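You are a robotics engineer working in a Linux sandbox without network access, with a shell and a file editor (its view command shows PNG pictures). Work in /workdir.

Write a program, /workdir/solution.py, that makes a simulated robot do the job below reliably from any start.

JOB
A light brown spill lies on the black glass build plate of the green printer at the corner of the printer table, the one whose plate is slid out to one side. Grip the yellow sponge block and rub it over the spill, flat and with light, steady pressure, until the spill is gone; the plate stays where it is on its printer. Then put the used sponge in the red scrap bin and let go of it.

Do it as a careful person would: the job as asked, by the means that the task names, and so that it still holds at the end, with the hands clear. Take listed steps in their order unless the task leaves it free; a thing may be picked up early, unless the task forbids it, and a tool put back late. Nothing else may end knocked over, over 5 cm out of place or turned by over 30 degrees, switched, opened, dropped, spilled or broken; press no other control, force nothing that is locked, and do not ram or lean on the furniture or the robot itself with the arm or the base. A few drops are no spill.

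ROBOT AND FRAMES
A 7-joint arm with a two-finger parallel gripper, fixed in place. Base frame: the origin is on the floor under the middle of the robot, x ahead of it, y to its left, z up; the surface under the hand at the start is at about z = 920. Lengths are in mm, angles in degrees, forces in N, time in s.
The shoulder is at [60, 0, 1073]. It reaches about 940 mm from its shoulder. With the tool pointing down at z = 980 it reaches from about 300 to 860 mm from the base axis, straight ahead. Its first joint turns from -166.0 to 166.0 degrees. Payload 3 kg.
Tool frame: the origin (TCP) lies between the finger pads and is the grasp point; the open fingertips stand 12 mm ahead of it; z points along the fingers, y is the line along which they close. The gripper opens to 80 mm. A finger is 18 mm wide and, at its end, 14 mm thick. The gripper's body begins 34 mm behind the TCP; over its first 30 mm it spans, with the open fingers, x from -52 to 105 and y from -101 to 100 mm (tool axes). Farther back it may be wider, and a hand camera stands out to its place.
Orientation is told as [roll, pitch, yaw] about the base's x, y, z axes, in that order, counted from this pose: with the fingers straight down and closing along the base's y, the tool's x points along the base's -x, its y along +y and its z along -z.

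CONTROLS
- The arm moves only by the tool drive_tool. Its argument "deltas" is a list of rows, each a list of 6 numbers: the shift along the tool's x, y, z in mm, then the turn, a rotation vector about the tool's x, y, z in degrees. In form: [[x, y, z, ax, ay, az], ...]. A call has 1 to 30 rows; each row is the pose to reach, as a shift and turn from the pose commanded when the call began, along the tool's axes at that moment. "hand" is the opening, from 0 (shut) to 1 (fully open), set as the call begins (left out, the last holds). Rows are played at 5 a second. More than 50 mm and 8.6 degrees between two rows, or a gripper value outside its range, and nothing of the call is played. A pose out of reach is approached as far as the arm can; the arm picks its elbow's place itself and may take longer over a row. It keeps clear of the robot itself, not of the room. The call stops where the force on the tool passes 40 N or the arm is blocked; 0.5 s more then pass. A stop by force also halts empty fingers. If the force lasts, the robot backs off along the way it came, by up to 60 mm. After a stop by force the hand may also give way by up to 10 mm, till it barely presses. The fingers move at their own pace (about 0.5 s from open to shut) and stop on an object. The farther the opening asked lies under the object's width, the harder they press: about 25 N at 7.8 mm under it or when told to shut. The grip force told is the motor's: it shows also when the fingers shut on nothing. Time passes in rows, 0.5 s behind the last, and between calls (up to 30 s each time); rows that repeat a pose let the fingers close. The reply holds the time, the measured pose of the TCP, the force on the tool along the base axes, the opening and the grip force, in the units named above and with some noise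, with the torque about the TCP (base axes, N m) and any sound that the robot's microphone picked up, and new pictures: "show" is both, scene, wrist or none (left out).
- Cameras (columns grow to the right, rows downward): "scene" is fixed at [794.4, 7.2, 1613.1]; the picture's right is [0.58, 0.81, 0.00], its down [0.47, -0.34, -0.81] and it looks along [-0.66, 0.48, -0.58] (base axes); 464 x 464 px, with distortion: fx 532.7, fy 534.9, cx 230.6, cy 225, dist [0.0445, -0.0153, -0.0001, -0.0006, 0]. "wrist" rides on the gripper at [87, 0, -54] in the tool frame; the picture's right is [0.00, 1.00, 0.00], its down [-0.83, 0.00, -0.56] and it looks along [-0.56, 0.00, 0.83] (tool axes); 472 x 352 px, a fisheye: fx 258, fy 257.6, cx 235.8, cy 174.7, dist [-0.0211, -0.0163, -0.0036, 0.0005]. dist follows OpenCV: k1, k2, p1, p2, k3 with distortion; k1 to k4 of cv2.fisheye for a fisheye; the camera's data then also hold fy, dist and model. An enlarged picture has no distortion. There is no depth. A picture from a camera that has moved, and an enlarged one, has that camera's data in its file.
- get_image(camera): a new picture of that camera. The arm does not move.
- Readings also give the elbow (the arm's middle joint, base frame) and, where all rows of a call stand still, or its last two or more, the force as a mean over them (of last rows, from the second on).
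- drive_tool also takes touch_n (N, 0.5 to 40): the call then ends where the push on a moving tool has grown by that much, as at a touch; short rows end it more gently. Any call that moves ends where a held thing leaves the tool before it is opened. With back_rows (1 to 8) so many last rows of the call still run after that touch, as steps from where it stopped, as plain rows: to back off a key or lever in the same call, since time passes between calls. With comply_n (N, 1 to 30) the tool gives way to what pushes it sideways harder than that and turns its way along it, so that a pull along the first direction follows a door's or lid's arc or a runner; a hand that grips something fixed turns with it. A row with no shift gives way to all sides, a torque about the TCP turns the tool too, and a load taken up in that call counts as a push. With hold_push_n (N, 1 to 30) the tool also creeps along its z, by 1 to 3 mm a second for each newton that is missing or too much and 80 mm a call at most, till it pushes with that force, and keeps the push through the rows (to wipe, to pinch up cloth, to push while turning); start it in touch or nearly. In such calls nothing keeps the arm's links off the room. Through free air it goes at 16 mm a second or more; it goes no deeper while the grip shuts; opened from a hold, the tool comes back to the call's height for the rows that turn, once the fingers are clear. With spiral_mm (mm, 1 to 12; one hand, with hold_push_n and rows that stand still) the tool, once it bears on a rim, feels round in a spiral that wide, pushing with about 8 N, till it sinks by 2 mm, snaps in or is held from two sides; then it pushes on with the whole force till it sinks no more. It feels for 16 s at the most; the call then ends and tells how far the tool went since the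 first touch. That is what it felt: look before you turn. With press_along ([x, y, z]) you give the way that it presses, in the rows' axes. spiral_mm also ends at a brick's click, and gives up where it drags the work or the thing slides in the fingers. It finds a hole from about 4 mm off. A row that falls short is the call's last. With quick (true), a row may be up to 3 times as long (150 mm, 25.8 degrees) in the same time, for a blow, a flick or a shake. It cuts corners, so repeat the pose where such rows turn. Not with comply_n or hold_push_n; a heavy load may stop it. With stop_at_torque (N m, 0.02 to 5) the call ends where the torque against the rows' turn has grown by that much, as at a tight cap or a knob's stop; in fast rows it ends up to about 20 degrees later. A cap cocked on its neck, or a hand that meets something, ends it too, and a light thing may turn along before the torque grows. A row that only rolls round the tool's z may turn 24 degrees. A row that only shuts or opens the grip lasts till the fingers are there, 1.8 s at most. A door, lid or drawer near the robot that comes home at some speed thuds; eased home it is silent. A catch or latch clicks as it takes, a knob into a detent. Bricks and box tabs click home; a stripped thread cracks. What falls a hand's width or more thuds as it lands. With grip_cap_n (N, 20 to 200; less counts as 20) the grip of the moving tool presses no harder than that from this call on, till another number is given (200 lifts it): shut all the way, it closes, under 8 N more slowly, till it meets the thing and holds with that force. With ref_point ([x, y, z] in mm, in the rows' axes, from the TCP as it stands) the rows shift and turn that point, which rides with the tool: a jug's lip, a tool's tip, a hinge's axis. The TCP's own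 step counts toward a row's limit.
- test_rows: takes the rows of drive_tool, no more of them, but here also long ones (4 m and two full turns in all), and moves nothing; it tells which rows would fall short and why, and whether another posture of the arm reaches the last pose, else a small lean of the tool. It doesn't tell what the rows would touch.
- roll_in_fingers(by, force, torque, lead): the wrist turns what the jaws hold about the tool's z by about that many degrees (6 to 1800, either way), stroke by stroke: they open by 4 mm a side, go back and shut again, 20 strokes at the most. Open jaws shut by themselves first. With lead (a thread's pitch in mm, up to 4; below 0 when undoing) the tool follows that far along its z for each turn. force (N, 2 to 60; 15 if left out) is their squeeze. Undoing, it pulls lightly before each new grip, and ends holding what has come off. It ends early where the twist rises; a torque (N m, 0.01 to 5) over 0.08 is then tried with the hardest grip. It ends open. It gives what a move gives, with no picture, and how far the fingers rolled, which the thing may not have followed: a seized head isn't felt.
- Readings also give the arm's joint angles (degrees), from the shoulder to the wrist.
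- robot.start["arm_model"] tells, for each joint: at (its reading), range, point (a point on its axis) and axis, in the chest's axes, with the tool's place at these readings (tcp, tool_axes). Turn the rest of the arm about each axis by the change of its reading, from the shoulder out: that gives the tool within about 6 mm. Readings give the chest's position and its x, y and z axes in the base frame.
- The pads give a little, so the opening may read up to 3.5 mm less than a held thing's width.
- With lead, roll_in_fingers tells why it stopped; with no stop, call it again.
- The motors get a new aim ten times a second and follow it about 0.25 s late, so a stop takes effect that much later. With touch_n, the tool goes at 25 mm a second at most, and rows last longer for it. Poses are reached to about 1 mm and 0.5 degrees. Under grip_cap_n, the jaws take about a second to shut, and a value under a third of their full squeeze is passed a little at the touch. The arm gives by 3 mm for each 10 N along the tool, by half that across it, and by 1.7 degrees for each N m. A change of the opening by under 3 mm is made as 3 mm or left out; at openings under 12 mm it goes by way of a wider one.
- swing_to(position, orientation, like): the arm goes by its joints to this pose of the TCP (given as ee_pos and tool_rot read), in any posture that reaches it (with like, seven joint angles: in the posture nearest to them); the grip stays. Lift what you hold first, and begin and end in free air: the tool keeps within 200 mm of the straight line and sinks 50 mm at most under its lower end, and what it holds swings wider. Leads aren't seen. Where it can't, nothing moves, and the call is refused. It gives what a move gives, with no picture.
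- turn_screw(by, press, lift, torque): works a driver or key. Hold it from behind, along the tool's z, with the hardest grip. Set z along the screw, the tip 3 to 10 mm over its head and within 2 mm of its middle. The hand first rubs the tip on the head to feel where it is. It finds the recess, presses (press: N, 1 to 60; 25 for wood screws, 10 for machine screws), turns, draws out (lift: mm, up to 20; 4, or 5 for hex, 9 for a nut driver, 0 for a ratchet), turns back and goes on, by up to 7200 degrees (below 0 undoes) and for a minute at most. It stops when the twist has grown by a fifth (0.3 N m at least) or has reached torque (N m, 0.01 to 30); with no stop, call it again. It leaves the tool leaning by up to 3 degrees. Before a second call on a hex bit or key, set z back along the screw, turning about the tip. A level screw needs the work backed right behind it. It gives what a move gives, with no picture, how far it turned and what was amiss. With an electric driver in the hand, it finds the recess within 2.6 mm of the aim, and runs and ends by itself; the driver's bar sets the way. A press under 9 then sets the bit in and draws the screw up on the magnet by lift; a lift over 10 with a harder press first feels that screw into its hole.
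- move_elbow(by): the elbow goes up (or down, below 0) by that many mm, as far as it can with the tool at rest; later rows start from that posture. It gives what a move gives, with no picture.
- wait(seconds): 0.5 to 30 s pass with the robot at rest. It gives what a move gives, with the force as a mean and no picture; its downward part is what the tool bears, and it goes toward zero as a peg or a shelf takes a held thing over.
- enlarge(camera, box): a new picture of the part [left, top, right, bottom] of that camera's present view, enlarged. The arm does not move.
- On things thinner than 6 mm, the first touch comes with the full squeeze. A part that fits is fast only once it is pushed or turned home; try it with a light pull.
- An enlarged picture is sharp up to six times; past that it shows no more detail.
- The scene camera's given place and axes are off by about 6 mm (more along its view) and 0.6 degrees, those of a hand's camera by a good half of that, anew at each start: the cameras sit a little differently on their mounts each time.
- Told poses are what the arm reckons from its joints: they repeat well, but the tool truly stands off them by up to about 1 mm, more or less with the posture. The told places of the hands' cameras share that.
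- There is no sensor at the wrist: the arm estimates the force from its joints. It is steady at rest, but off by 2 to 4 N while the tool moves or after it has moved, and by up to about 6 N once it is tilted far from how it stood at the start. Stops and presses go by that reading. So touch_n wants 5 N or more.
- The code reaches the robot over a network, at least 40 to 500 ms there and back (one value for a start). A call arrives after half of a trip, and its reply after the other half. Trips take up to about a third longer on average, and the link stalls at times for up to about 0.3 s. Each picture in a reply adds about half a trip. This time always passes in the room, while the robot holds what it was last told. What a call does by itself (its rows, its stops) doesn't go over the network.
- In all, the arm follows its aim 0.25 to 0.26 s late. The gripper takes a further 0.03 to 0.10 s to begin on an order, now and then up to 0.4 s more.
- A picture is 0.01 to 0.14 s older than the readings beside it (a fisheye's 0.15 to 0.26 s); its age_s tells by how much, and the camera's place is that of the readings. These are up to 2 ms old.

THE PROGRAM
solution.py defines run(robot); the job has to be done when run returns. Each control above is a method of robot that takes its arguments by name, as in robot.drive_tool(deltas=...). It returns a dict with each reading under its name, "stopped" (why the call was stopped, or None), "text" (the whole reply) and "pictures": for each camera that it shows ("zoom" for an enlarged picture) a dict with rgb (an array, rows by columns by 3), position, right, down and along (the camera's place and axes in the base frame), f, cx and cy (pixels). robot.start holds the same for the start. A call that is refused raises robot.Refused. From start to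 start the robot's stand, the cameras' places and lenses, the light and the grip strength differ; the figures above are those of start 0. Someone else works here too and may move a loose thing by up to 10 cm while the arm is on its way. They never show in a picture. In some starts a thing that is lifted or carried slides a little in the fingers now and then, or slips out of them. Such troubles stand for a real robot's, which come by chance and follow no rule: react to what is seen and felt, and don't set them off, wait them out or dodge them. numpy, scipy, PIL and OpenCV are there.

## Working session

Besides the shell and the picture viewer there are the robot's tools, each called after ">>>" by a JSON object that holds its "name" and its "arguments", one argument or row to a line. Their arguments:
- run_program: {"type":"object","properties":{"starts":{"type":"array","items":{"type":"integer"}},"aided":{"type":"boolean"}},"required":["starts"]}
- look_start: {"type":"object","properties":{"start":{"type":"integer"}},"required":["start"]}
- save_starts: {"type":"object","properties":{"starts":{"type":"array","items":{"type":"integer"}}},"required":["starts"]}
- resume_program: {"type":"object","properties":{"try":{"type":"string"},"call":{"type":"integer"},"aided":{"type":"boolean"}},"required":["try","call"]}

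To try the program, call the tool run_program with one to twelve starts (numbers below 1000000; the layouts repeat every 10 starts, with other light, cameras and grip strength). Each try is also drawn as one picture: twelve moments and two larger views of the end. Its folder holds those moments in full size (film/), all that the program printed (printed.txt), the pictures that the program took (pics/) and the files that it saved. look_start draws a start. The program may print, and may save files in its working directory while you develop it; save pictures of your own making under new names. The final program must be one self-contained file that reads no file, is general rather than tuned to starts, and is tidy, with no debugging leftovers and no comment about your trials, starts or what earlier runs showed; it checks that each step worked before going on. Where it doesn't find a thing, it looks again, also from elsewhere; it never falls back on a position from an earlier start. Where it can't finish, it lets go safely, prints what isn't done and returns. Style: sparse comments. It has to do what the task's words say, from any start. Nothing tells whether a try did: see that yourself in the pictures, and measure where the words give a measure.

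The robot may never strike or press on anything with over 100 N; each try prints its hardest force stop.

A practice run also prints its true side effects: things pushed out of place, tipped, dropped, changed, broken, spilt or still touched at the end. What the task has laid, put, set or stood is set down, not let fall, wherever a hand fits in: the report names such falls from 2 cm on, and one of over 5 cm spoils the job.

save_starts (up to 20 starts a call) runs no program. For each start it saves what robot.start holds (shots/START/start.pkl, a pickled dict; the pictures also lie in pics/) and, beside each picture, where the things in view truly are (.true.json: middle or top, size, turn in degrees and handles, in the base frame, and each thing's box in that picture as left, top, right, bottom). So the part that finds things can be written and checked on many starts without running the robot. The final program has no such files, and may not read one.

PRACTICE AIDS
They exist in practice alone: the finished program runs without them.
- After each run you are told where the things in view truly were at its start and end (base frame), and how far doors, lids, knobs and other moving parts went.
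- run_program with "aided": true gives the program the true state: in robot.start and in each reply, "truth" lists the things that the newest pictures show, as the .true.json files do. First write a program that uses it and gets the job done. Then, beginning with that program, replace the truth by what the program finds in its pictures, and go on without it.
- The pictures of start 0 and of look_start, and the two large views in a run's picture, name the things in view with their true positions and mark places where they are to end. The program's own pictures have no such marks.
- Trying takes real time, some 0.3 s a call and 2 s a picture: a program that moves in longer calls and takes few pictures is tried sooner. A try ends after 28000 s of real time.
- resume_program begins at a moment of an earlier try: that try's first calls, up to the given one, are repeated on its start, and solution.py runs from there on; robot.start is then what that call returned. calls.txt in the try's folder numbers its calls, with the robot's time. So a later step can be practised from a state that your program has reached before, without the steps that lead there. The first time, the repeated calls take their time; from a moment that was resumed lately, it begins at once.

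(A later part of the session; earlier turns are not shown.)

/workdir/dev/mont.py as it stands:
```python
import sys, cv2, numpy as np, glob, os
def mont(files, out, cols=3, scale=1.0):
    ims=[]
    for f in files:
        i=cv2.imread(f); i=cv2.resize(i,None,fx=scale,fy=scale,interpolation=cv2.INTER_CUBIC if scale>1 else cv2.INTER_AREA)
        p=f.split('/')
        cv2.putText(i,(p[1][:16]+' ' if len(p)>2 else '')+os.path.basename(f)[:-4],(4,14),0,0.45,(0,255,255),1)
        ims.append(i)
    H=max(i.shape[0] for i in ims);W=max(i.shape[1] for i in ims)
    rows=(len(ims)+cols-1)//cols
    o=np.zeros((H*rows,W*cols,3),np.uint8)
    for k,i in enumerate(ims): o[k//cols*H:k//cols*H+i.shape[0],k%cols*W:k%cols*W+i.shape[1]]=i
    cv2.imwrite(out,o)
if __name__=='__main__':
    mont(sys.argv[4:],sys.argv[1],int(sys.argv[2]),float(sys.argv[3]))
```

```bash
cd /workdir; ls; ls dev runs; wc -l dev/p*.py; cat dev/build.sh; cat dev/p1.py
```

```text
dev
pics
runs
shots
solution.py
start0
dev:
build.sh
e1.py
e2.py
e3.py
e4.py
e5.py
e6.py
e7.py
e8.py
ecommon.py
lib.py
log.py
mont.py
p1.py
p12.py
p2.py
p3.py
show.sh
sol.py
sum.sh
t1.py
t2.py
t3.py
t4.py
t5.py
t6.py
t7.py
t8.py
util.py

runs:
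002_start1
003_start0
004_start0
005_start0
006_start0
007_start1
007_start11
007_start13
007_start18
007_start2
007_start3
007_start4
007_start5
007_start6
007_start7
007_start8
007_start9
008_start0
008_start5
009_start5
010_start5
011_start0
012_start21
012_start22
012_start23
012_start24
013_start21
013_start23
013_start24
013_start25
013_start26
013_start27
  228 dev/p1.py
  423 dev/p12.py
  230 dev/p2.py
  337 dev/p3.py
 1218 total
#!/bin/bash
cd /workdir; cat dev/p1.py dev/p2.py dev/p3.py > dev/sol.py
if [ "$1" = final ]; then cp dev/sol.py solution.py; else cat dev/sol.py dev/log.py > solution.py; fi
python3 -m pyflakes dev/sol.py 2>/dev/null; python3 -c "import solution"; wc -l solution.py
"""Wipe the spill off the printer's build plate with the sponge, then put the sponge in the scrap bin.

A pose is [x, y, z, yaw, lean]. With a positive lean the fingers point ahead along the yaw
and the hand camera trails on the low side.
"""
from collections import namedtuple
from itertools import combinations, product

import cv2
import numpy as np
from scipy.optimize import least_squares
from scipy.spatial.transform import Rotation

TABLE = 920.0
SHOULDER = np.array([60.0, 0.0, 1073.0])
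ARM_SPAN = 712.0  # from the shoulder to the wrist centre
SPONGE = (76.0, 48.0, 27.0)
BIN = (204.0, 188.0, 70.0)
PALM = 34.0  # from the TCP back to the gripper's body
OPEN, SHUT = 70.0, 40.0  # finger openings around and on the sponge; a harder grip would bend it
GRIP_HEIGHT = 22.0  # of the TCP over the sponge's underside
LEAN = 30.0  # gains reach on the table and keeps the wrist out of the printer's frame
SQUASH = 4.6  # of the sponge while rubbing: 3 to 4 N
EDGE_GAIN = 3.2  # picture rows that the held sponge's edge moves for each mm of squash

# hue from, hue to, least saturation, least value
YELLOW = (20, 36, 140, 55)
RED = (170, 7, 140, 30)
BROWN = (8, 19, 78, 65)
BLUE = (97, 114, 80, 60)

Box = namedtuple("Box", "xy yaw size floor match")
Pool = namedtuple("Pool", "eye ray area outline")


class Trouble(Exception):
    """A step that cannot be finished."""


class Stopped(Trouble):
    """A move that ended early."""


class Slipped(Trouble):
    """The sponge has left the fingers or shifted in them."""


# Geometry

def heading(angle):
    return np.array([np.cos(np.radians(angle)), np.sin(np.radians(angle))])


def turned(xy, angle):
    c, s = heading(angle)
    return np.asarray(xy, float) @ np.array([[c, s], [-s, c]])


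def wrap(angle, period=360.0):
    return (angle + period / 2) % period - period / 2


def azimuth(xy):
    return np.degrees(np.arctan2(xy[1] - SHOULDER[1], xy[0] - SHOULDER[0]))


def radius(xy):
    return np.linalg.norm(xy[:2] - SHOULDER[:2])


def box_distance(points, xy, yaw, size, corner=4.0):
    """Signed distance in plan from points to the outline of a box."""
    d = np.abs(turned(points - xy, -yaw)) - (np.array(size[:2]) / 2 - corner)
    return np.linalg.norm(np.maximum(d, 0), axis=-1) + np.minimum(d.max(axis=-1), 0) - corner


def at_height(xy, z):
    return np.concatenate([xy, np.full((*np.shape(xy)[:-1], 1), z)], axis=-1)


# Cameras

def is_wrist(pic):
    return pic.get("model") == "fisheye"


def camera_axes(pic):
    return np.array([pic["right"], pic["down"], pic["along"]], float)


def rays(pic, pixels):
    matrix = np.array([[pic["f"], 0, pic["cx"]], [0, pic["fy"], pic["cy"]], [0, 0, 1]], float)
    undistort = cv2.fisheye.undistortPoints if is_wrist(pic) else cv2.undistortPoints
    flat = undistort(np.array(pixels, float).reshape(-1, 1, 2), matrix, np.array(pic["dist"], float))
    return at_height(flat[:, 0], 1.0) @ camera_axes(pic)


def on_level(pic, pixels, z):
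    d, eye = rays(pic, pixels), np.array(pic["position"], float)
    return eye[:2] + d[:, :2] * (z - eye[2]) / np.minimum(d[:, 2:], -0.02)


def project(pic, points):
    x, y, z = np.moveaxis((points - np.array(pic["position"])) @ camera_axes(pic).T, -1, 0)
    r, k = np.maximum(np.hypot(x, y), 1e-9), pic["dist"]
    angle = np.minimum(np.arctan2(r, z), 1.2)
    if is_wrist(pic):
        s = angle * np.polyval([*k[3::-1], 1], angle ** 2)
    else:
        s = np.tan(angle) * np.polyval([k[1], k[0], 1], np.minimum(np.tan(angle), 1) ** 2)
    return np.stack([pic["cx"] + pic["f"] * s * x / r, pic["cy"] + pic["fy"] * s * y / r], axis=-1)


def sample(pic, image, points):
    """The values of an image at a grid of points in the room; zero outside the picture."""
    return cv2.remap(image.astype(np.float32), project(pic, points).astype(np.float32), None, cv2.INTER_LINEAR)


def hsv(pic):
    return cv2.split(cv2.cvtColor(cv2.GaussianBlur(pic["rgb"], (3, 3), 0), cv2.COLOR_RGB2HSV).astype(np.int16))


def coloured(pic, colour):
    first, last, saturation, value = colour
    h, s, v = hsv(pic)
    return ((h - first) % 180 <= (last - first) % 180) & (s >= saturation) & (v >= value)


def grown(mask, by):
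    disc = cv2.getStructuringElement(cv2.MORPH_ELLIPSE, (2 * abs(by) + 1,) * 2)
    return (cv2.dilate if by > 0 else cv2.erode)(mask.astype(np.uint8), disc) > 0


def open_view(pic):
    """The pixels that show the room, not the picture's rim or the gripper."""
    rows, columns = np.indices(pic["rgb"].shape[:2])
    view = np.pad(np.ones(np.subtract(rows.shape, 2), bool), 1)
    if is_wrist(pic):
        x, y = (columns - pic["cx"]) / pic["f"], (rows - pic["cy"]) / pic["fy"]
        view &= (np.hypot(x, y) < 0.95) & (y < 0.22)
    return view


def blobs(mask, least):
    count, labels, stats, _ = cv2.connectedComponentsWithStats(mask.astype(np.uint8))
    order = sorted(range(1, count), key=lambda i: -stats[i, cv2.CC_STAT_AREA])
    return [labels == i for i in order if stats[i, cv2.CC_STAT_AREA] >= least]


def contour(blob):
    return max(cv2.findContours(blob.astype(np.uint8), cv2.RETR_EXTERNAL, cv2.CHAIN_APPROX_NONE)[0], key=len)[:, 0]


def filled(pixels, shape):
    hull = cv2.convexHull(np.rint(pixels).astype(np.int32))
    return cv2.fillConvexPoly(np.zeros(shape, np.uint8), hull, 1) > 0


# Finding things

def fit_box(pic, blob, view, size, floor):
    """The upright box whose silhouette follows the blob's edge, as far as that is in view."""
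    outline = contour(blob)
    edge = outline[grown(view, -3)[outline[:, 1], outline[:, 0]]]
    if len(edge) < max(20, 0.3 * len(outline)):
        return None
    edge = edge[::len(edge) // 120 + 1]
    levels = np.linspace(floor + 4, floor + size[2] - 1, 10)
    crossings = np.array([on_level(pic, edge, z) for z in levels])
    middle = on_level(pic, [np.argwhere(blob).mean(axis=0)[::-1]], levels.mean())[0]
    if radius(middle) > 1100:
        return None
    fits = [least_squares(lambda q: box_distance(crossings, q[:2], q[2], size).min(axis=0),
                          [*middle, yaw], loss="soft_l1", max_nfev=40) for yaw in (0, 45, 90, 135)]
    x, y, yaw = min(fits, key=lambda fit: fit.cost).x
    steps = np.linspace(-0.5, 0.5, 7)
    plan = turned(np.array(list(product(steps, steps))) * size[:2], yaw) + [x, y]
    model = filled(project(pic, np.vstack([at_height(plan, z) for z in levels[[0, -1]]])), blob.shape) & view
    seen = filled(outline, blob.shape) & view
    return Box(np.array([x, y]), yaw, size, floor, (model & seen).sum() / (model | seen).sum())


def best_box(boxes, least):
    return max((box for box in boxes if box and box.match >= least), key=lambda box: box.match, default=None)


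def see_sponge(pic, floor=TABLE, size=SPONGE):
    view = open_view(pic)
    found = blobs(coloured(pic, YELLOW) & view, 120)[:4]
    return best_box([fit_box(pic, blob, view, size, floor) for blob in found], 0.82 if is_wrist(pic) else 0.72)


def see_bin(pic):
    view = open_view(pic) & ~grown(coloured(pic, YELLOW), 3)
    found = blobs(coloured(pic, RED) & view, 1200)[:2]
    return best_box([fit_box(pic, blob, view, BIN, TABLE) for blob in found], 0.75)


def see_pools(pic):
    """Brown patches on a black ground. Area and outline are those on a level 1 mm under the camera."""
    _, saturation, value = hsv(pic)
    view, eye, pools = open_view(pic), np.array(pic["position"], float), []
    for blob in blobs(grown(grown(coloured(pic, BROWN) & view, -1), 1), 50):
        ring = grown(blob, 5) & ~grown(blob, 2)
        black = (value[ring] < 0.65 * np.median(value[blob])) & (saturation[ring] * value[ring] < 255 * 22)
        if black.mean() < 0.55 or not view[ring].all():
            continue
        outline = on_level(pic, contour(blob), eye[2] - 1) - eye[:2]
        m = cv2.moments(outline.astype(np.float32))
        if m["m00"] > 0:
            pools.append(Pool(eye, np.array([m["m10"], m["m01"], -m["m00"]]) / m["m00"], m["m00"], outline))
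    return pools


def match_pools(pools, slack):
    """The middle and outline of the largest patch on which two views agree, or None."""
    matches = []
    for a, b in combinations(pools, 2):
        if np.linalg.norm(np.cross(a.ray, b.ray)) < 0.15 * np.linalg.norm(a.ray) * np.linalg.norm(b.ray):
            continue
        da, db = np.linalg.lstsq(np.column_stack([a.ray, -b.ray]), b.eye - a.eye, rcond=None)[0]
        pa, pb = a.eye + da * a.ray, b.eye + db * b.ray
        small, large = sorted([a.area * da ** 2, b.area * db ** 2])
        if (np.linalg.norm(pa - pb) < slack and TABLE + 20 < pa[2] < TABLE + 200 and radius(pa) < 900
                and min(da, db) > 0 and max(300, 0.6 * large) < small < 20000):
            outline = np.vstack([a.eye[:2] + da * a.outline, b.eye[:2] + db * b.outline])
            matches.append((small, (pa + pb) / 2, outline))
    return max(matches, key=lambda match: match[0])[1:] if matches else None
```

```bash
cd /workdir; cat dev/p2.py
```

```text
def held_edge(pic):
    """The picture row of the held sponge's near bottom edge, or None if the fingers are empty."""
    column, row = int(pic["cx"]), int(pic["cy"] + 0.36 * pic["fy"])
    between = np.s_[row - 12:row + 12, column - 25:column + 25]
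    value = hsv(pic)[2]
    brighter_than_reflection = value > 0.62 * np.median(value[between])
    for blob in blobs(coloured(pic, YELLOW) & brighter_than_reflection, 6000):
        if blob[between].mean() > 0.5:
            return np.sort(blob[:, column - 40:column + 40].argmax(axis=0))[20:-20].mean()
    return None


def grid(half, pitch=1.0):
    ticks = np.arange(-half, half + pitch, pitch)
    return np.stack(np.meshgrid(ticks, ticks, indexing="ij"), axis=-1)


def run_length(shares):
    return np.argmax(np.append(shares, 0) < 0.4)


class Plate:
    """The build plate, in axes at the spill: the first runs into the printer, the second to the left."""

    HALF = 130

    def __init__(self, pics, middle, outline):
        self.xy, self.z = middle[:2], middle[2]
        self.local = grid(self.HALF)
        self.yaw = max(azimuth(self.xy) + np.arange(-45, 45), key=lambda yaw: self.squareness(pics[0], yaw))
        spill = turned(outline - self.xy, -self.yaw)
        self.spill = np.array([spill.min(axis=0), spill.max(axis=0)])
        values = [self.flat(pic, np.where(open_view(pic), hsv(pic)[2], 255)) for pic in pics]
        black = np.min(values, axis=0) < 0.45 * np.percentile(values[0], 75)
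        black |= grown(filled(spill[:, ::-1] + self.HALF, black.shape), 4)
        outer = run_length(black[self.HALF::-1, self.HALF - 40:self.HALF + 40].mean(axis=1))
        # Only the slid-out end of the plate stands out against the table.
        end = black[self.HALF - outer + 10:self.HALF - outer + 40].mean(axis=0)
        right, left = run_length(end[self.HALF::-1]), run_length(end[self.HALF:])
        self.edges = np.array([[-outer, -right], [self.spill[1, 0] + 25, left]])
        # Where the sponge's middle may go: inside the sides, and no deeper into the printer than the spill calls for.
        self.limits = np.array([[12 + self.spill[0, 0], 28 - right], [self.spill[1, 0] - 19, left - 28]])
        self.limits = np.array([np.minimum(self.limits[0], -8), np.maximum(self.limits[1], 8)])

    def flat(self, pic, image, yaw=None):
        plan = self.xy + turned(self.local, self.yaw if yaw is None else yaw)
        return sample(pic, image, at_height(plan, self.z))

    def squareness(self, pic, yaw):
        """How well the dark edges around the spill line up with axes at this yaw."""
        shade = np.log(hsv(pic)[2] + 20.0)
        shade = self.flat(pic, shade, yaw)
        inside = (np.linalg.norm(self.local, axis=-1) < self.HALF) & (self.flat(pic, open_view(pic), yaw) > 0.99)
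        return sum(np.sum((np.gradient(shade, axis=i) * inside).sum(axis=1 - i) ** 2) for i in (0, 1))

    def pose(self, local, z):
        return pose_at(self.xy + turned(local, self.yaw), z, self.yaw, LEAN)

    def hover(self, side=0):
        return self.pose(self.spill.mean(axis=0) + [-14, side], self.z + GRIP_HEIGHT + 75)

    def holds(self, xy):
        local = turned(xy - self.xy, -self.yaw)
        return (self.edges[0] < local).all() and (local < self.edges[1] + [80, 0]).all()

    def is_clear(self, pose):
        """Whether a raised hand stays in front of the printer or well beside it."""
        inward, side = turned(pose[:2] - self.xy, -self.yaw)
        return inward < -70 or abs(side) > 260

    def plan_grip(self, sponge):
        skew = wrap(sponge.yaw - self.yaw, 180)
        spare = self.limits[1, 0] - turned(sponge.xy - self.xy, -self.yaw)[0]
        if abs(skew) > 35 or spare < -20:
            return NO_PLAN
        pose = pose_at(sponge.xy + min(spare, 0) * heading(self.yaw + skew), self.z + GRIP_HEIGHT,
                       self.yaw + skew - np.clip(skew, -20, 20), LEAN)
        return Plan(0, "wipe" if spare > -5 else "fetch", [pose])

    def rub_range(self, dirt):
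        """The least and greatest place of the sponge's middle for rubbing over these points."""
        low, high = dirt.min(axis=0), dirt.max(axis=0)
        sweep = np.maximum((high - low - SPONGE[:2]) / 2 + [12, 38], [4, 14])
        return np.clip([(low + high) / 2 - sweep, (low + high) / 2 + sweep], *self.limits)

    def residue(self, pic):
        """The points of the plate with brown film on them, or with beads, which also show in glare."""
        red, _, blue = cv2.split(cv2.GaussianBlur(pic["rgb"], (3, 3), 0).astype(np.float32))
        film = self.flat(pic, cv2.GaussianBlur(red - 1.7 * blue, (3, 3), 0)) > 8
        beads = cv2.morphologyEx(self.flat(pic, red - blue), cv2.MORPH_TOPHAT, np.ones((11, 11), np.uint8)) > 24
        view = open_view(pic) & ~grown(blobs(coloured(pic, YELLOW), 1)[0], 8)
        inside = ((self.local > self.edges[0] + [21, 7]) & (self.local < self.edges[1] - 7)).all(axis=-1)
        found = (film | beads) & inside & (self.flat(pic, view) > 0.99)
        return self.local[sum(blobs(found, 4), np.zeros(found.shape, bool))]


class Clutter:
    """A plan of what stands on the table, from wrist pictures. Heights are unknown, so all but the bin counts as tall."""

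    HALF, PITCH = 1150, 5.0

    def __init__(self, pics):
        self.plan = grid(self.HALF, self.PITCH)
        points = at_height(self.plan, TABLE)
        seen, bare, flat, low = np.zeros((4, *points.shape[:2]), bool)
        for pic in pics:
            _, saturation, value = hsv(pic)
            view, dark = open_view(pic), value < 60
            plain = (saturation < 85) & ~dark
            passable = plain | (dark & ~grown(grown(dark, -2), 2)) | grown(coloured(pic, BLUE) | coloured(pic, YELLOW), 2)
            for layer, mask in ((seen, view), (bare, plain), (flat, passable), (low, grown(coloured(pic, RED), 2))):
                layer |= sample(pic, mask & view, points) > 0.5
        self.to_tall = self.distances(seen & ~flat & ~low)
        self.to_any = self.distances(seen & ~flat)
        self.to_covered = self.distances(~bare)

    def distances(self, mask):
        kept = sum(blobs(mask, 6), np.zeros(mask.shape, bool))
        return self.PITCH * cv2.distanceTransform((~kept).astype(np.uint8), cv2.DIST_L2, 5)

    def gaps(self, points):
        i, j = np.rint((np.clip(points[:, :2], -self.HALF, self.HALF) + self.HALF) / self.PITCH).astype(int).T
        return np.where(points[:, 2] > TABLE + BIN[2] + 10, self.to_tall[i, j], self.to_any[i, j])

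    def merit(self, pose, opening):
        """Higher with more room around the hand and the wrist; minus infinity where the hand cannot go."""
        room = self.gaps(hand_points(pose, opening)).min()
        if room < 8 or not reachable(pose):
            return -np.inf
        return min(room, 35) + 0.4 * min(self.gaps(wrist_points(pose)).min(), 90)

    def parking(self, landmarks, grip):
        """A pose like the grip, on the barest place between things known to stand on the table."""
        between = filled((np.array(landmarks)[:, ::-1] + self.HALF) / self.PITCH, self.to_any.shape)
        reach = np.linalg.norm(self.plan - SHOULDER[:2], axis=-1)
        room = np.where(between & (reach > 480) & (reach < 730), self.to_covered, 0)
        xy = self.plan[np.unravel_index(room.argmax(), room.shape)]
        poses = [pose_at(xy, TABLE + GRIP_HEIGHT, azimuth(xy) + turn, grip[4]) for turn in (0, -25, 25)]
        pose = max(poses, key=lambda pose: self.merit(pose, OPEN))
        if room.max() < 60 or self.merit(pose, OPEN) == -np.inf:
            raise Trouble("there is no free place to set the sponge down")
        return pose


# The arm's shape and reach

def pose_at(xy, z, yaw, lean):
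    """A pose with its yaw counted the way the last joint can turn."""
    middle = azimuth(xy) + 45
    return np.array([*xy, z, middle + wrap(yaw - middle), lean], float)


def raised(pose, by, back=0.0):
    return pose + [*(-back * heading(azimuth(pose))), by, 0, 0]


def tool_axes(yaw, lean, roll=0.0):
    return Rotation.from_euler("xyz", [roll, -lean, yaw], degrees=True).as_matrix() * [-1, 1, -1]


def hand_points(pose, opening):
    tips = product((-9, 9), (-opening / 2 - 12, opening / 2 + 12), [12])
    body = product((-26, 26), (-101, -60, -20, 20, 60, 101), (-PALM, -100))
    camera = product((70, 105), (-22, 22), [-42])
    return pose[:3] + np.array([*tips, *body, *camera, (-52, 0, -PALM), (125, 0, -75)]) @ tool_axes(*pose[3:]).T


def wrist_points(pose):
    """The wrist centre, then the outside of the forearm, which bulges to the left."""
    along = tool_axes(*pose[3:])[:, 2]
    flange = pose[:3] - 207 * along
    left = np.cross(flange - SHOULDER, along)
    left /= np.linalg.norm(left)
    centre = flange - 88 * np.cross(along, left)
    back = (SHOULDER - centre) / np.linalg.norm(SHOULDER - centre)
    return np.array([centre, centre + 85 * left, centre + 60 * left + 110 * back])


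def reachable(pose):
    return (250 < np.linalg.norm(wrist_points(pose)[0] - SHOULDER) < ARM_SPAN
            and -100 < pose[3] - azimuth(pose) < 190)


# Ways to take the sponge

Plan = namedtuple("Plan", "merit kind poses")
NO_PLAN = Plan(-np.inf, None, [])


def best_plan(plans):
    return max([NO_PLAN, *plans], key=lambda plan: plan.merit)


def plan_grip(sponge, clutter):
    """A grip across the sponge's width: fit to "wipe" with if centred at the full lean, else only to "fetch" it."""
    plans = []
    for turn, skew, shift, lean in product((0, 180), (-8, 0, 8), (0, 5, 15, 24), (0, 15, LEAN)):
        yaw = sponge.yaw + turn
        pose = pose_at(sponge.xy - shift * heading(yaw), sponge.floor + GRIP_HEIGHT, yaw + skew, lean)
        merit = clutter.merit(pose, OPEN) - 0.4 * abs(skew) - 0.6 * shift - 0.03 * abs(pose[3] - azimuth(pose))
        centred = shift <= 5 and lean == LEAN
        plans.append(Plan(merit, "wipe", [pose]) if centred else Plan(merit - 12, "fetch", [pose]))
    return best_plan(plans)


def plan_turn(sponge, clutter):
    """A sponge lying crosswise at the limit of reach is too long for the fingers and too far for a turned hand.

    The shut fingers draw one of its ends nearer, on an arc about the point on which it pivots.
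    """
    crosswise = wrap(sponge.yaw + 90 - azimuth(sponge.xy), 180)
    away, plans = azimuth(sponge.xy) + crosswise, []
    for side, turn in product((-1, 1), (25, 35, 45, 55)):
        if abs(crosswise - side * turn) < abs(crosswise) + 15 or abs(crosswise) > 60:
            continue
        pivot = sponge.xy + turned([27, side * 20], away)
        angles = -side * np.linspace(0, turn, 9)
        swing = angles[-1] + 4 * side
        after = sponge._replace(xy=pivot + turned(sponge.xy - pivot, swing), yaw=sponge.yaw + swing)
        outlook = max(plan_grip(after, clutter).merit, turn - 100)
        for near, first, last in product((6, 12, 18), (0, 15), (15, 30, 45)):
            start, tip = (sponge.xy + turned([-near, -side * end], away) for end in (64, 51))
            tips = [start, *(pivot + turned(tip - pivot, angle) for angle in angles), pivot + turned(start - pivot, angles[-1])]
            yaws = azimuth(start) + side * np.linspace(first, last, len(tips))
            path = [pose_at(xy - 6 * heading(yaw), sponge.floor + 21, yaw, LEAN) for xy, yaw in zip(tips, yaws)]
            merit = min(clutter.merit(pose, 0) for pose in path)
            plans.append(Plan(min(merit, outlook) + 0.2 * (merit + outlook) - 0.4 * near - 0.1 * last - 35, "turn", path))
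    return best_plan(plans)
```

```bash
cd /workdir; cat dev/p3.py; cat dev/log.py
```

```text
def spiral(low, high):
    """A path that widens from the middle of a range to its limits, so that the liquid is soaked up, not pushed off."""
    turns = 3 + int((high - low).max() / 14)
    angle = np.linspace(0, 2 * np.pi * turns, 16 * turns + 1)
    width = np.minimum(angle / angle[-1] * 1.25, 1)
    return (low + high) / 2 + (high - low) / 2 * np.column_stack([np.sqrt(width) * np.sin(angle), width * np.cos(angle)])


# Moving

class Arm:
    def __init__(self, robot):
        self.robot = robot
        self.edge = None  # of the held sponge in the wrist picture, as it was gripped
        self.read(robot.start)

    def read(self, reply):
        roll, pitch, yaw = reply["tool_rot"]
        self.pose = pose_at(reply["ee_pos"][:2], reply["ee_pos"][2], yaw, -pitch)
        self.axes = tool_axes(yaw, -pitch, roll)
        self.lift_force = reply["ft_force"][2]

    def picture(self, camera):
        return self.robot.get_image(camera=camera)["pictures"][camera]

    def drive(self, rows, **options):
        deltas = [[*((row[:3] - self.pose[:3]) @ self.axes),
                   *Rotation.from_matrix(self.axes.T @ tool_axes(*row[3:])).as_rotvec(degrees=True)] for row in rows]
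        reply = self.robot.drive_tool(deltas=np.array(deltas).tolist(), **options)
        self.read(reply)
        return reply["stopped"]

    def move(self, *poses, step=40.0, **options):
        rows = [self.pose]
        for pose in poses:
            change = pose - rows[-1]
            count = max(np.linalg.norm(change[:3]) / step, np.linalg.norm(change[3:]) / 7.5, 1)
            rows += list(np.linspace(rows[-1], pose, int(np.ceil(count)) + 1)[1:])
        for first in range(1, len(rows), 30):
            stopped = self.drive(rows[first:first + 30], **options)
            if stopped and self.edge is not None and held_edge(self.picture("wrist")) is None:
                raise Slipped("the sponge slipped out of the fingers")
            if stopped and np.linalg.norm(self.pose[:3] - rows[first:first + 30][-1][:3]) > 3:
                raise Stopped(f"a move ended early ({stopped})")

    def look(self, *poses, **options):
        self.move(*poses, **options)
        return self.picture("wrist")

    def fingers(self, opening):
        for _ in range(2):
            if not self.drive([self.pose] * 3, hand=opening / 80):
                return

    def check_hold(self, pic, shift=np.inf):
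        edge = held_edge(pic)
        if edge is None or abs(edge - self.edge) > shift:
            raise Slipped("the sponge does not stay in place in the fingers")
        return edge

    def rise(self, z, **options):
        """Straight up at first, then also back, since the arm reaches less far higher up."""
        by = z - self.pose[2]
        if by > 0:
            self.move(raised(self.pose, min(by, 35), 3), step=12, **options)
        if by > 35:
            self.move(raised(self.pose, by - 35, 0.45 * (by - 35) * (radius(self.pose) > 520)), step=30, **options)

    def release(self):
        self.edge = None
        self.fingers(OPEN + 4)


# The job

class Job:
    LOOK_HEIGHT = TABLE + 230
    CARRY_HEIGHT = TABLE + 150

    def __init__(self, robot):
        self.arm = Arm(robot)
        self.first_pics = list(robot.start["pictures"].values())
        self.wiped = self.binned = False
        self.plate = self.bin = self.clutter = self.overview = self.sponge_xy = None
        self.landmarks = []

    def work(self):
        self.plate = self.survey_plate()
        self.bin = self.find("scrap bin", lambda pics: best_box(map(see_bin, pics), 0), self.first_pics)
        self.sponge_xy = self.find("sponge", self.sponge_in, self.first_pics).xy
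        self.landmarks = [self.plate.xy, self.bin.xy, self.sponge_xy]
        self.overview = self.arm.look(self.lookout(azimuth(np.mean(self.landmarks, axis=0)), 560, 5))
        for _ in range(6):
            try:
                self.take_sponge()
                if not self.wiped:
                    self.wipe()
                self.discard()
            except Slipped as slip:
                print(f"{slip}; taking it again")
                self.recover()
            if self.binned:
                return
        raise Trouble("the sponge keeps slipping")

    # Looking

    @staticmethod
    def lookout(bearing, distance=400, lean=14):
        return pose_at(SHOULDER[:2] + distance * heading(bearing), TABLE + 350, bearing, lean)

    def find(self, name, see, pics=()):
        """Looks in the given pictures, then in new ones from one direction after another."""
        pics, bearings = list(pics), [60, 25, 95, -10, 130]
        while (thing := see(pics)) is None:
            if not bearings:
                raise Trouble(f"the {name} is nowhere to be seen")
            self.arm.rise(self.LOOK_HEIGHT)
            now, bearing = azimuth(self.arm.pose), bearings.pop(0)
            way = np.linspace(now, bearing, int(abs(bearing - now) // 40) + 2)[1:]
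            pics += [self.arm.look(*map(self.lookout, way)), self.arm.picture("scene")]
        return thing

    def survey_plate(self):
        def spill_in(pics, slack=30):
            return match_pools([pool for pic in pics for pool in see_pools(pic)], slack)

        middle, _ = self.find("spill", spill_in, self.first_pics)
        for height, sideways in ((160, 45), (190, 70)):
            yaw = azimuth(middle)
            views = [pose_at(middle[:2] + turned([-105, side], yaw), middle[2] + height, yaw, 15) for side in (sideways, -sideways)]
            self.arm.move(self.lookout(yaw, radius(middle) - 170))
            pics = [self.arm.look(view) for view in views]
            if spill := spill_in(pics, 8):
                return Plate(pics, *spill)
        raise Trouble("the spill cannot be made out from close by")

    def sponge_in(self, pics):
        boxes = [see_sponge(pic) for pic in pics]
        on_plate = [see_sponge(pic, self.plate.z) for pic in pics]
        return best_box(boxes + [box for box in on_plate if box and self.plate.holds(box.xy)], 0)

    def view_of(self, xy):
        """The steepest view of a place that the arm reaches without going in under the printer."""
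        if self.plate.holds(xy):
            return self.plate.hover()
        yaw = azimuth(xy)
        views = [pose_at(xy - back * heading(yaw), self.LOOK_HEIGHT, yaw, back / 10) for back in range(0, 240, 40)]
        return next((view for view in views if reachable(view) and radius(view) > 330 and self.plate.is_clear(view)), views[-1])

    def locate_sponge(self):
        for _ in range(3):
            view = self.view_of(self.sponge_xy)
            self.arm.rise(view[2])
            pic = self.arm.look(view)
            sponge = self.sponge_in([pic])
            if sponge and np.linalg.norm(sponge.xy - self.sponge_xy) < 60:
                self.sponge_xy, self.clutter = sponge.xy, Clutter([self.overview, pic])
                return sponge
            self.sponge_xy = (sponge or self.find("sponge", self.sponge_in, [self.arm.picture("scene")])).xy
        raise Trouble("the sponge cannot be made out from close by")

    # Handling the sponge

    def take_sponge(self):
        for _ in range(10):
            sponge = self.locate_sponge()
            if sponge.floor > TABLE:
                plan = self.plate.plan_grip(sponge)
            else:
                plan = best_plan([plan_grip(sponge, self.clutter), plan_turn(sponge, self.clutter)])
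            if plan.kind is None:
                raise Trouble("the sponge lies where the hand cannot get at it")
            try:
                poses = self.reach_for(sponge, plan)
                if poses and plan.kind == "turn":
                    self.arm.move(*poses, step=5, touch_n=15)
                elif poses and self.grip():
                    if plan.kind == "wipe":
                        return
                    self.park()
            except Stopped as stop:
                print(f"{stop}; looking again")
                if self.arm.edge is not None:
                    raise
        raise Trouble("the sponge could not be gripped")

    def reach_for(self, sponge, plan):
        """Brings the fingers down to the plan's first pose and returns its poses, unless the sponge has been moved."""
        first = plan.poses[0]
        way = [raised(first, 210, 110)] if sponge.floor == TABLE else []
        pic = self.arm.look(*way, raised(first, 70, 22), hand=0 if plan.kind == "turn" else OPEN / 80)
        now = see_sponge(pic, sponge.floor)
        if now is None or np.linalg.norm(now.xy - sponge.xy) > 15 or abs(wrap(now.yaw - sponge.yaw, 180)) > 10:
            return None
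        # A slanting view is surer across than along.
        across = heading(first[3] + 90)
        poses = [pose + [*(across * (across @ (now.xy - sponge.xy))), 0, 0, 0] for pose in plan.poses]
        self.arm.move(raised(poses[0], 38, 4), poses[0], step=8, touch_n=10)
        return poses

    def grip(self):
        arm = self.arm
        if held_edge(arm.picture("wrist")) is None:
            return False
        arm.fingers(SHUT)
        arm.edge = held_edge(arm.picture("wrist"))
        if arm.edge is None:
            arm.release()
            return False
        arm.rise(max(self.CARRY_HEIGHT, arm.pose[2] + 70))
        arm.edge = arm.check_hold(arm.picture("wrist"))
        return True

    def park(self):
        arm, pose = self.arm, self.clutter.parking(self.landmarks, self.arm.pose)
        arm.rise(self.CARRY_HEIGHT)
        arm.check_hold(arm.look(raised(pose, self.CARRY_HEIGHT - pose[2]), raised(pose, 30), step=30))
        self.lower(pose)
        arm.release()
        self.sponge_xy = pose[:2]

    def lower(self, pose):
        """Goes down to a pose, or until the sponge is borne before that."""
        try:
            self.arm.move(pose, step=4, touch_n=7)
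        except Stopped:
            if self.arm.pose[2] > pose[2] + 22:
                raise

    def recover(self):
        arm = self.arm
        if held_edge(arm.picture("wrist")) is not None:
            try:
                return self.park()
            except Slipped:
                pass
        self.sponge_xy = arm.pose[:2]
        arm.release()
        self.binned = self.wiped and self.lies_in_bin()

    # Wiping

    def feel_plate(self, place):
        """Lowers the sponge on the glass until its edge shows it squashed, and returns the height for rubbing."""
        arm, touch, readings = self.arm, self.plate.z + GRIP_HEIGHT, []
        for z in np.arange(touch + 12, touch - 14, -1.8):
            edge = arm.check_hold(arm.look(self.plate.pose(place, z), step=4, touch_n=10))
            readings.append((arm.pose[2], edge, arm.lift_force))
            heights, edges, forces = np.transpose(readings)
            squash = (edges - np.median(edges[:3])) / EDGE_GAIN
            if len(readings) > 3 and squash[-1] > SQUASH - 1.2:
                return np.mean((heights + squash)[-2:][squash[-2:] > 1]) - SQUASH
            if forces[-1] - np.median(forces[:3]) > 7:
                return heights[-1] + 2
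        raise Trouble("the sponge does not meet the plate")

    def wipe(self):
        arm, plate = self.arm, self.plate
        edge = arm.check_hold(arm.look(plate.hover(), step=30), 16)
        dirt, felt_with, z = plate.spill, np.inf, None
        for _ in range(8):
            low, high = plate.rub_range(dirt)
            middle = (low + high) / 2
            arm.move(plate.pose(middle, plate.z + GRIP_HEIGHT + 20), step=15)
            if abs(edge - felt_with) > 7:
                felt_with, z = edge, self.feel_plate(middle)
            arm.move(*[plate.pose(middle, z)] * 8, step=4, touch_n=10)
            arm.move(*[plate.pose(place, z) for place in [*spiral(low, high), middle]], step=8, touch_n=15)
            arm.move(raised(arm.pose, 20), step=7)
            pics = [arm.look(plate.hover(side), step=20) for side in (25, -25)]
            arm.check_hold(pics[-1])
            residue = np.vstack([plate.residue(pic) for pic in pics])
            if len(residue) == 0:
                self.wiped = True
                return
            edge = arm.check_hold(pics[-1], 24)
            dirt = residue[(np.abs(residue - residue[0]) < [45, 100]).all(axis=1)]

    # Throwing away

    def over_bin(self, ahead, z):
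        yaw = azimuth(self.bin.xy)
        return pose_at(self.bin.xy + ahead * heading(yaw), z, yaw, 0)

    def locate_bin(self):
        self.bin = see_bin(self.arm.picture("scene")) or self.bin
        for _ in range(4):
            pic = self.arm.look(self.over_bin(-35, self.CARRY_HEIGHT), step=30)
            self.arm.check_hold(pic)
            before, found = self.bin, see_bin(pic)
            self.bin = found or self.find("scrap bin", lambda pics: best_box(map(see_bin, pics), 0))
            if found and np.linalg.norm(found.xy - before.xy) < 35:
                return
        raise Trouble("the scrap bin cannot be made out from close by")

    def lies_in_bin(self):
        self.arm.rise(self.LOOK_HEIGHT)
        pic = self.arm.look(self.over_bin(30, self.LOOK_HEIGHT))
        self.bin = see_bin(pic) or self.bin
        middles = [np.argwhere(blob).mean(axis=0)[::-1] for blob in blobs(coloured(pic, YELLOW) & open_view(pic), 500)]
        return any(box_distance(on_level(pic, [middle], TABLE + 30)[0], *self.bin[:3]) < -20 for middle in middles)

    def discard(self):
        """The gripper's body is wider than the bin, so the hand stands upright and lets the sponge's low end touch down."""
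        arm = self.arm
        self.locate_bin()
        pose = self.over_bin(18, TABLE + BIN[2] - PALM + 6)
        arm.move(raised(pose, 85), raised(pose, 40), step=15)
        self.lower(pose)
        arm.release()
        self.sponge_xy = pose[:2]
        self.binned = self.lies_in_bin()

    def give_up(self):
        if self.arm.edge is not None:
            try:
                self.park()
            except Slipped:
                self.arm.release()
        self.arm.rise(self.LOOK_HEIGHT)


def run(robot):
    job = Job(robot)
    try:
        job.work()
    except (Trouble, robot.Refused) as trouble:
        print(f"Stopped: {trouble}")
        try:
            job.give_up()
        except (Trouble, robot.Refused) as trouble:
            print(f"Could not draw back: {trouble}")
    print("The spill is wiped up." if job.wiped else "Not done: the spill is not wiped up.")
    print("The sponge is in the scrap bin." if job.binned else "Not done: the sponge is not in the scrap bin.")


_drive, _picture = Arm.drive, Arm.picture
_lines = []
def _d(self, rows, **o):
    s = _drive(self, rows, **o)
    _lines.append(f"{len(rows)} to {np.round(rows[-1], 1).tolist()} off {np.round(self.pose - rows[-1], 1).tolist()} Fz {self.lift_force} {o or ''} {s or ''}")
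    return s
def _p(self, cam):
    p = _picture(self, cam)
    _lines.append(f"   pic {cam} edge {held_edge(p) if cam == 'wrist' else ''}")
    return p
Arm.drive, Arm.picture = _d, _p
_plate = Plate.__init__
def _pl(self, *a):
    _plate(self, *a)
    _lines.append(f"PLATE {self.xy.round(1)} {self.z:.1f} {self.yaw:.1f} spill {self.spill.ravel().round()} edges {self.edges.ravel().round()} rub {self.rub_range(self.spill).ravel().round()} lim {self.limits.ravel().round()}")
Plate.__init__ = _pl
_res = Plate.residue
def _r(self, pic):
    r = _res(self, pic); _lines.append(f"RESIDUE {len(r)} {r.mean(0).round() if len(r) else ''}"); return r
Plate.residue = _r
_reach = Job.reach_for
def _rf(self, s, plan):
    _lines.append(f"PLAN {plan.kind} {plan.merit:.0f} sponge {s.xy.round(1)} {s.yaw % 180:.1f} {s.floor} {s.match:.2f}"); return _reach(self, s, plan)
Job.reach_for = _rf
_run = run
def run(robot):
    try:
        _run(robot)
    finally:
        open("log.txt", "w").write("\n".join(_lines) + "\n")
```

```bash
cd /workdir; cat dev/t8.py dev/t6.py dev/util.py; ls runs/013_start23 runs/013_start23/pics; head -30 runs/013_start23/log.txt
```

```text
import sys, pickle
sys.path.insert(0,'dev')
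from t6 import *
np.set_printoptions(precision=0,suppress=True,linewidth=200)
for d in sys.argv[1:]:
    pl,fs,P,i0=plate_of(d); idx=looks(pl,P)
    print(d[-12:],pl.spill.ravel(),pl.edges.ravel(),pl.limits.ravel(),pl.rub_range(pl.spill).ravel(),[len(pl.residue(P[i])) for i in idx])
print([sum(len(see_pools(p)) for p in pickle.load(open(f'shots/{n}/start.pkl','rb'))['pictures'].values()) for n in range(20)])
for n in range(20):
    m=match_pools([q for p in pickle.load(open(f'shots/{n}/start.pkl','rb'))['pictures'].values() for q in see_pools(p)],30)
    if m: print(n,m[0],end='; ')
import sys, glob, re
sys.path.insert(0,'dev')
from sol import *
from util import load
def plate_of(d):
    fs=sorted(glob.glob(d+'/pics/*wrist.png')); P=[load(f) for f in fs]
    for i in range(1,len(P)-1):
        if P[i]['position'][2]<1230:
            m=match_pools(see_pools(P[i])+see_pools(P[i+1]),8)
            if m: return Plate(P[i:i+2],*m),fs,P,i
def looks(pl,P):
    return [i for i,p in enumerate(P) if abs(p['position'][2]-pl.z-100)<12 and np.linalg.norm(p['position'][:2]-pl.xy)<150 and held_edge(p) is not None]
if __name__=='__main__':
    rows=[]
    for d in sys.argv[1:]:
        pl,fs,P,i0=plate_of(d); idx=looks(pl,P); ims=[]
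        for i in [idx[0],idx[1],idx[2],idx[-2],idx[-1]]:
            p=P[i]; im=np.dstack([pl.flat(p,p['rgb'][:,:,c]) for c in (2,1,0)])[45:215,40:220]
            im=cv2.resize((255*(im/255)**0.6).astype(np.uint8),None,fx=2,fy=2)
            r=pl.residue(p)
            if 0<len(r)<500: cv2.circle(im,(int(r[:,1].mean()+90)*2,int(r[:,0].mean()+85)*2),22,(0,0,255),1)
            cv2.putText(im,d[-8:]+' '+fs[i][-13:-10]+' '+str(len(r)),(4,14),0,0.5,(0,255,255),1); ims.append(im)
        rows.append(np.hstack(ims))
    cv2.imwrite('/tmp/m1.png',np.vstack(rows))
import json, cv2, numpy as np
def load(path):
    path=path.replace('.png','').replace('.json','')
    d=json.load(open(path+'.json'))
    for k in ('position','right','down','along','dist'):
        if k in d: d[k]=np.array(d[k],float)
    d['rgb']=cv2.imread(path+'.png')[:,:,::-1].copy()
    return d
runs/013_start23:
calls.txt
film
film.png
log.txt
pics
printed.txt
solution.py

runs/013_start23/pics:
000_scene.json
000_scene.png
000_wrist.json
000_wrist.png
002_wrist.json
002_wrist.png
003_scene.json
003_scene.png
006_wrist.json
006_wrist.png
008_wrist.json
008_wrist.png
011_wrist.json
011_wrist.png
013_wrist.json
013_wrist.png
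016_wrist.json
016_wrist.png
023_wrist.json
023_wrist.png
026_wrist.json
026_wrist.png
028_wrist.json
028_wrist.png
031_wrist.json
031_wrist.png
034_wrist.json
034_wrist.png
038_wrist.json
038_wrist.png
045_wrist.json
045_wrist.png
047_wrist.json
047_wrist.png
050_wrist.json
050_wrist.png
052_wrist.json
052_wrist.png
055_wrist.json
055_wrist.png
058_wrist.json
058_wrist.png
061_wrist.json
061_wrist.png
063_wrist.json
063_wrist.png
066_wrist.json
066_wrist.png
068_wrist.json
068_wrist.png
070_wrist.json
070_wrist.png
072_wrist.json
072_wrist.png
074_wrist.json
074_wrist.png
077_wrist.json
077_wrist.png
079_wrist.json
079_wrist.png
093_wrist.json
093_wrist.png
095_wrist.json
095_wrist.png
109_wrist.json
109_wrist.png
111_wrist.json
111_wrist.png
124_wrist.json
124_wrist.png
126_wrist.json
126_wrist.png
140_wrist.json
140_wrist.png
142_wrist.json
142_wrist.png
154_wrist.json
154_wrist.png
156_wrist.json
156_wrist.png
166_wrist.json
166_wrist.png
168_wrist.json
168_wrist.png
180_wrist.json
180_wrist.png
182_wrist.json
182_wrist.png
194_wrist.json
194_wrist.png
196_wrist.json
196_wrist.png
197_scene.json
197_scene.png
199_wrist.json
199_wrist.png
206_wrist.json
206_wrist.png
9 to [260.0, 346.4, 1270.0, 60.0, 14.0] off [-0.4, 0.1, 0.1, -0.1, 0.1] Fz -1.5  
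   pic wrist edge None
   pic scene edge 
5 to [433.1, 299.1, 1270.0, 38.7, 14.0] off [0.7, -0.1, -0.3, 0.2, -0.2] Fz -1.2  
4 to [455.7, 374.8, 1147.7, 38.7, 15.0] off [0.2, 0.1, -0.2, -0.0, -0.2] Fz -0.6  
   pic wrist edge None
3 to [512.0, 304.6, 1147.7, 38.7, 15.0] off [-0.3, -0.5, 0.2, 0.3, 0.1] Fz -0.8  
   pic wrist edge None
PLATE [558.  412.7] 988.1 -0.4 spill [-37. -38.  34.  31.] edges [-94. -49.  59. 131.] rub [-11. -21.   8.  45.] lim [-25. -21.  15. 103.]
10 to [235.7, 531.7, 1270.0, 71.7, 5.0] off [1.2, 2.2, 0.2, -0.2, 0.1] Fz -1.8  
   pic wrist edge None
8 to [72.4, 749.8, 1150.0, 89.1, 12.0] off [-0.0, -0.5, -0.1, -0.2, -0.2] Fz -0.3  
   pic wrist edge None
PLAN turn 22 sponge [ 60.4 888.4] 9.6 920.0 0.97
8 to [122.4, 865.2, 1011.0, 85.9, 30.0] off [1.6, 1.2, 1.9, -0.1, 0.2] Fz -1.2 {'hand': 0} 
   pic wrist edge None
10 to [123.9, 887.1, 941.0, 85.9, 30.0] off [-1.0, -0.0, -0.3, -0.1, 0.2] Fz -0.9 {'touch_n': 10} 
23 to [72.7, 822.8, 941.0, 100.9, 30.0] off [0.4, -0.3, -1.0, 0.3, -0.1] Fz -1.1 {'touch_n': 15} 
3 to [73.1, 819.5, 975.0, 101.2, 29.9] off [-0.4, -0.3, -0.7, 0.0, 0.0] Fz -0.4  
7 to [71.5, 740.5, 1149.3, 101.2, 29.9] off [0.3, -0.3, 0.6, 0.0, 0.0] Fz -0.1  
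3 to [60.3, 768.4, 1150.0, 90.0, 12.0] off [0.1, 0.3, 0.4, 0.0, 0.1] Fz -1.4  
   pic wrist edge None
PLAN fetch 38 sponge [ 34.5 883.1] 138.0 920.0 0.97
11 to [52.5, 845.0, 1012.0, 130.0, 30.0] off [0.1, 0.4, 0.4, 0.0, 0.1] Fz -1.2 {'hand': 0.875} 
   pic wrist edge None
10 to [52.3, 867.0, 942.0, 130.0, 30.0] off [0.6, -0.6, -0.4, -0.1, 0.1] Fz -0.4 {'touch_n': 10} 
   pic wrist edge 231.65
3 to [52.9, 866.4, 941.6, 129.9, 30.1] off [-0.2, 0.0, 0.0, -0.4, 0.0] Fz 0.2 {'hand': 0.5} 
   pic wrist edge 230.45
3 to [52.7, 863.4, 976.6, 129.5, 30.1] off [0.1, -0.2, -0.5, -0.1, -0.1] Fz -2.3  
```

```bash
cd /workdir; python3 dev/mont.py /tmp/m.png 2 1.6 runs/013_start23/pics/006_wrist.png runs/013_start23/pics/008_wrist.png runs/013_start24/pics/00[4-9]_wrist.png; ls runs/013_start24/pics | head -20
```

```text
000_scene.json
000_scene.png
000_wrist.json
000_wrist.png
002_wrist.json
002_wrist.png
003_scene.json
003_scene.png
005_wrist.json
005_wrist.png
006_scene.json
006_scene.png
009_wrist.json
009_wrist.png
011_wrist.json
011_wrist.png
014_wrist.json
014_wrist.png
017_wrist.json
017_wrist.png
```

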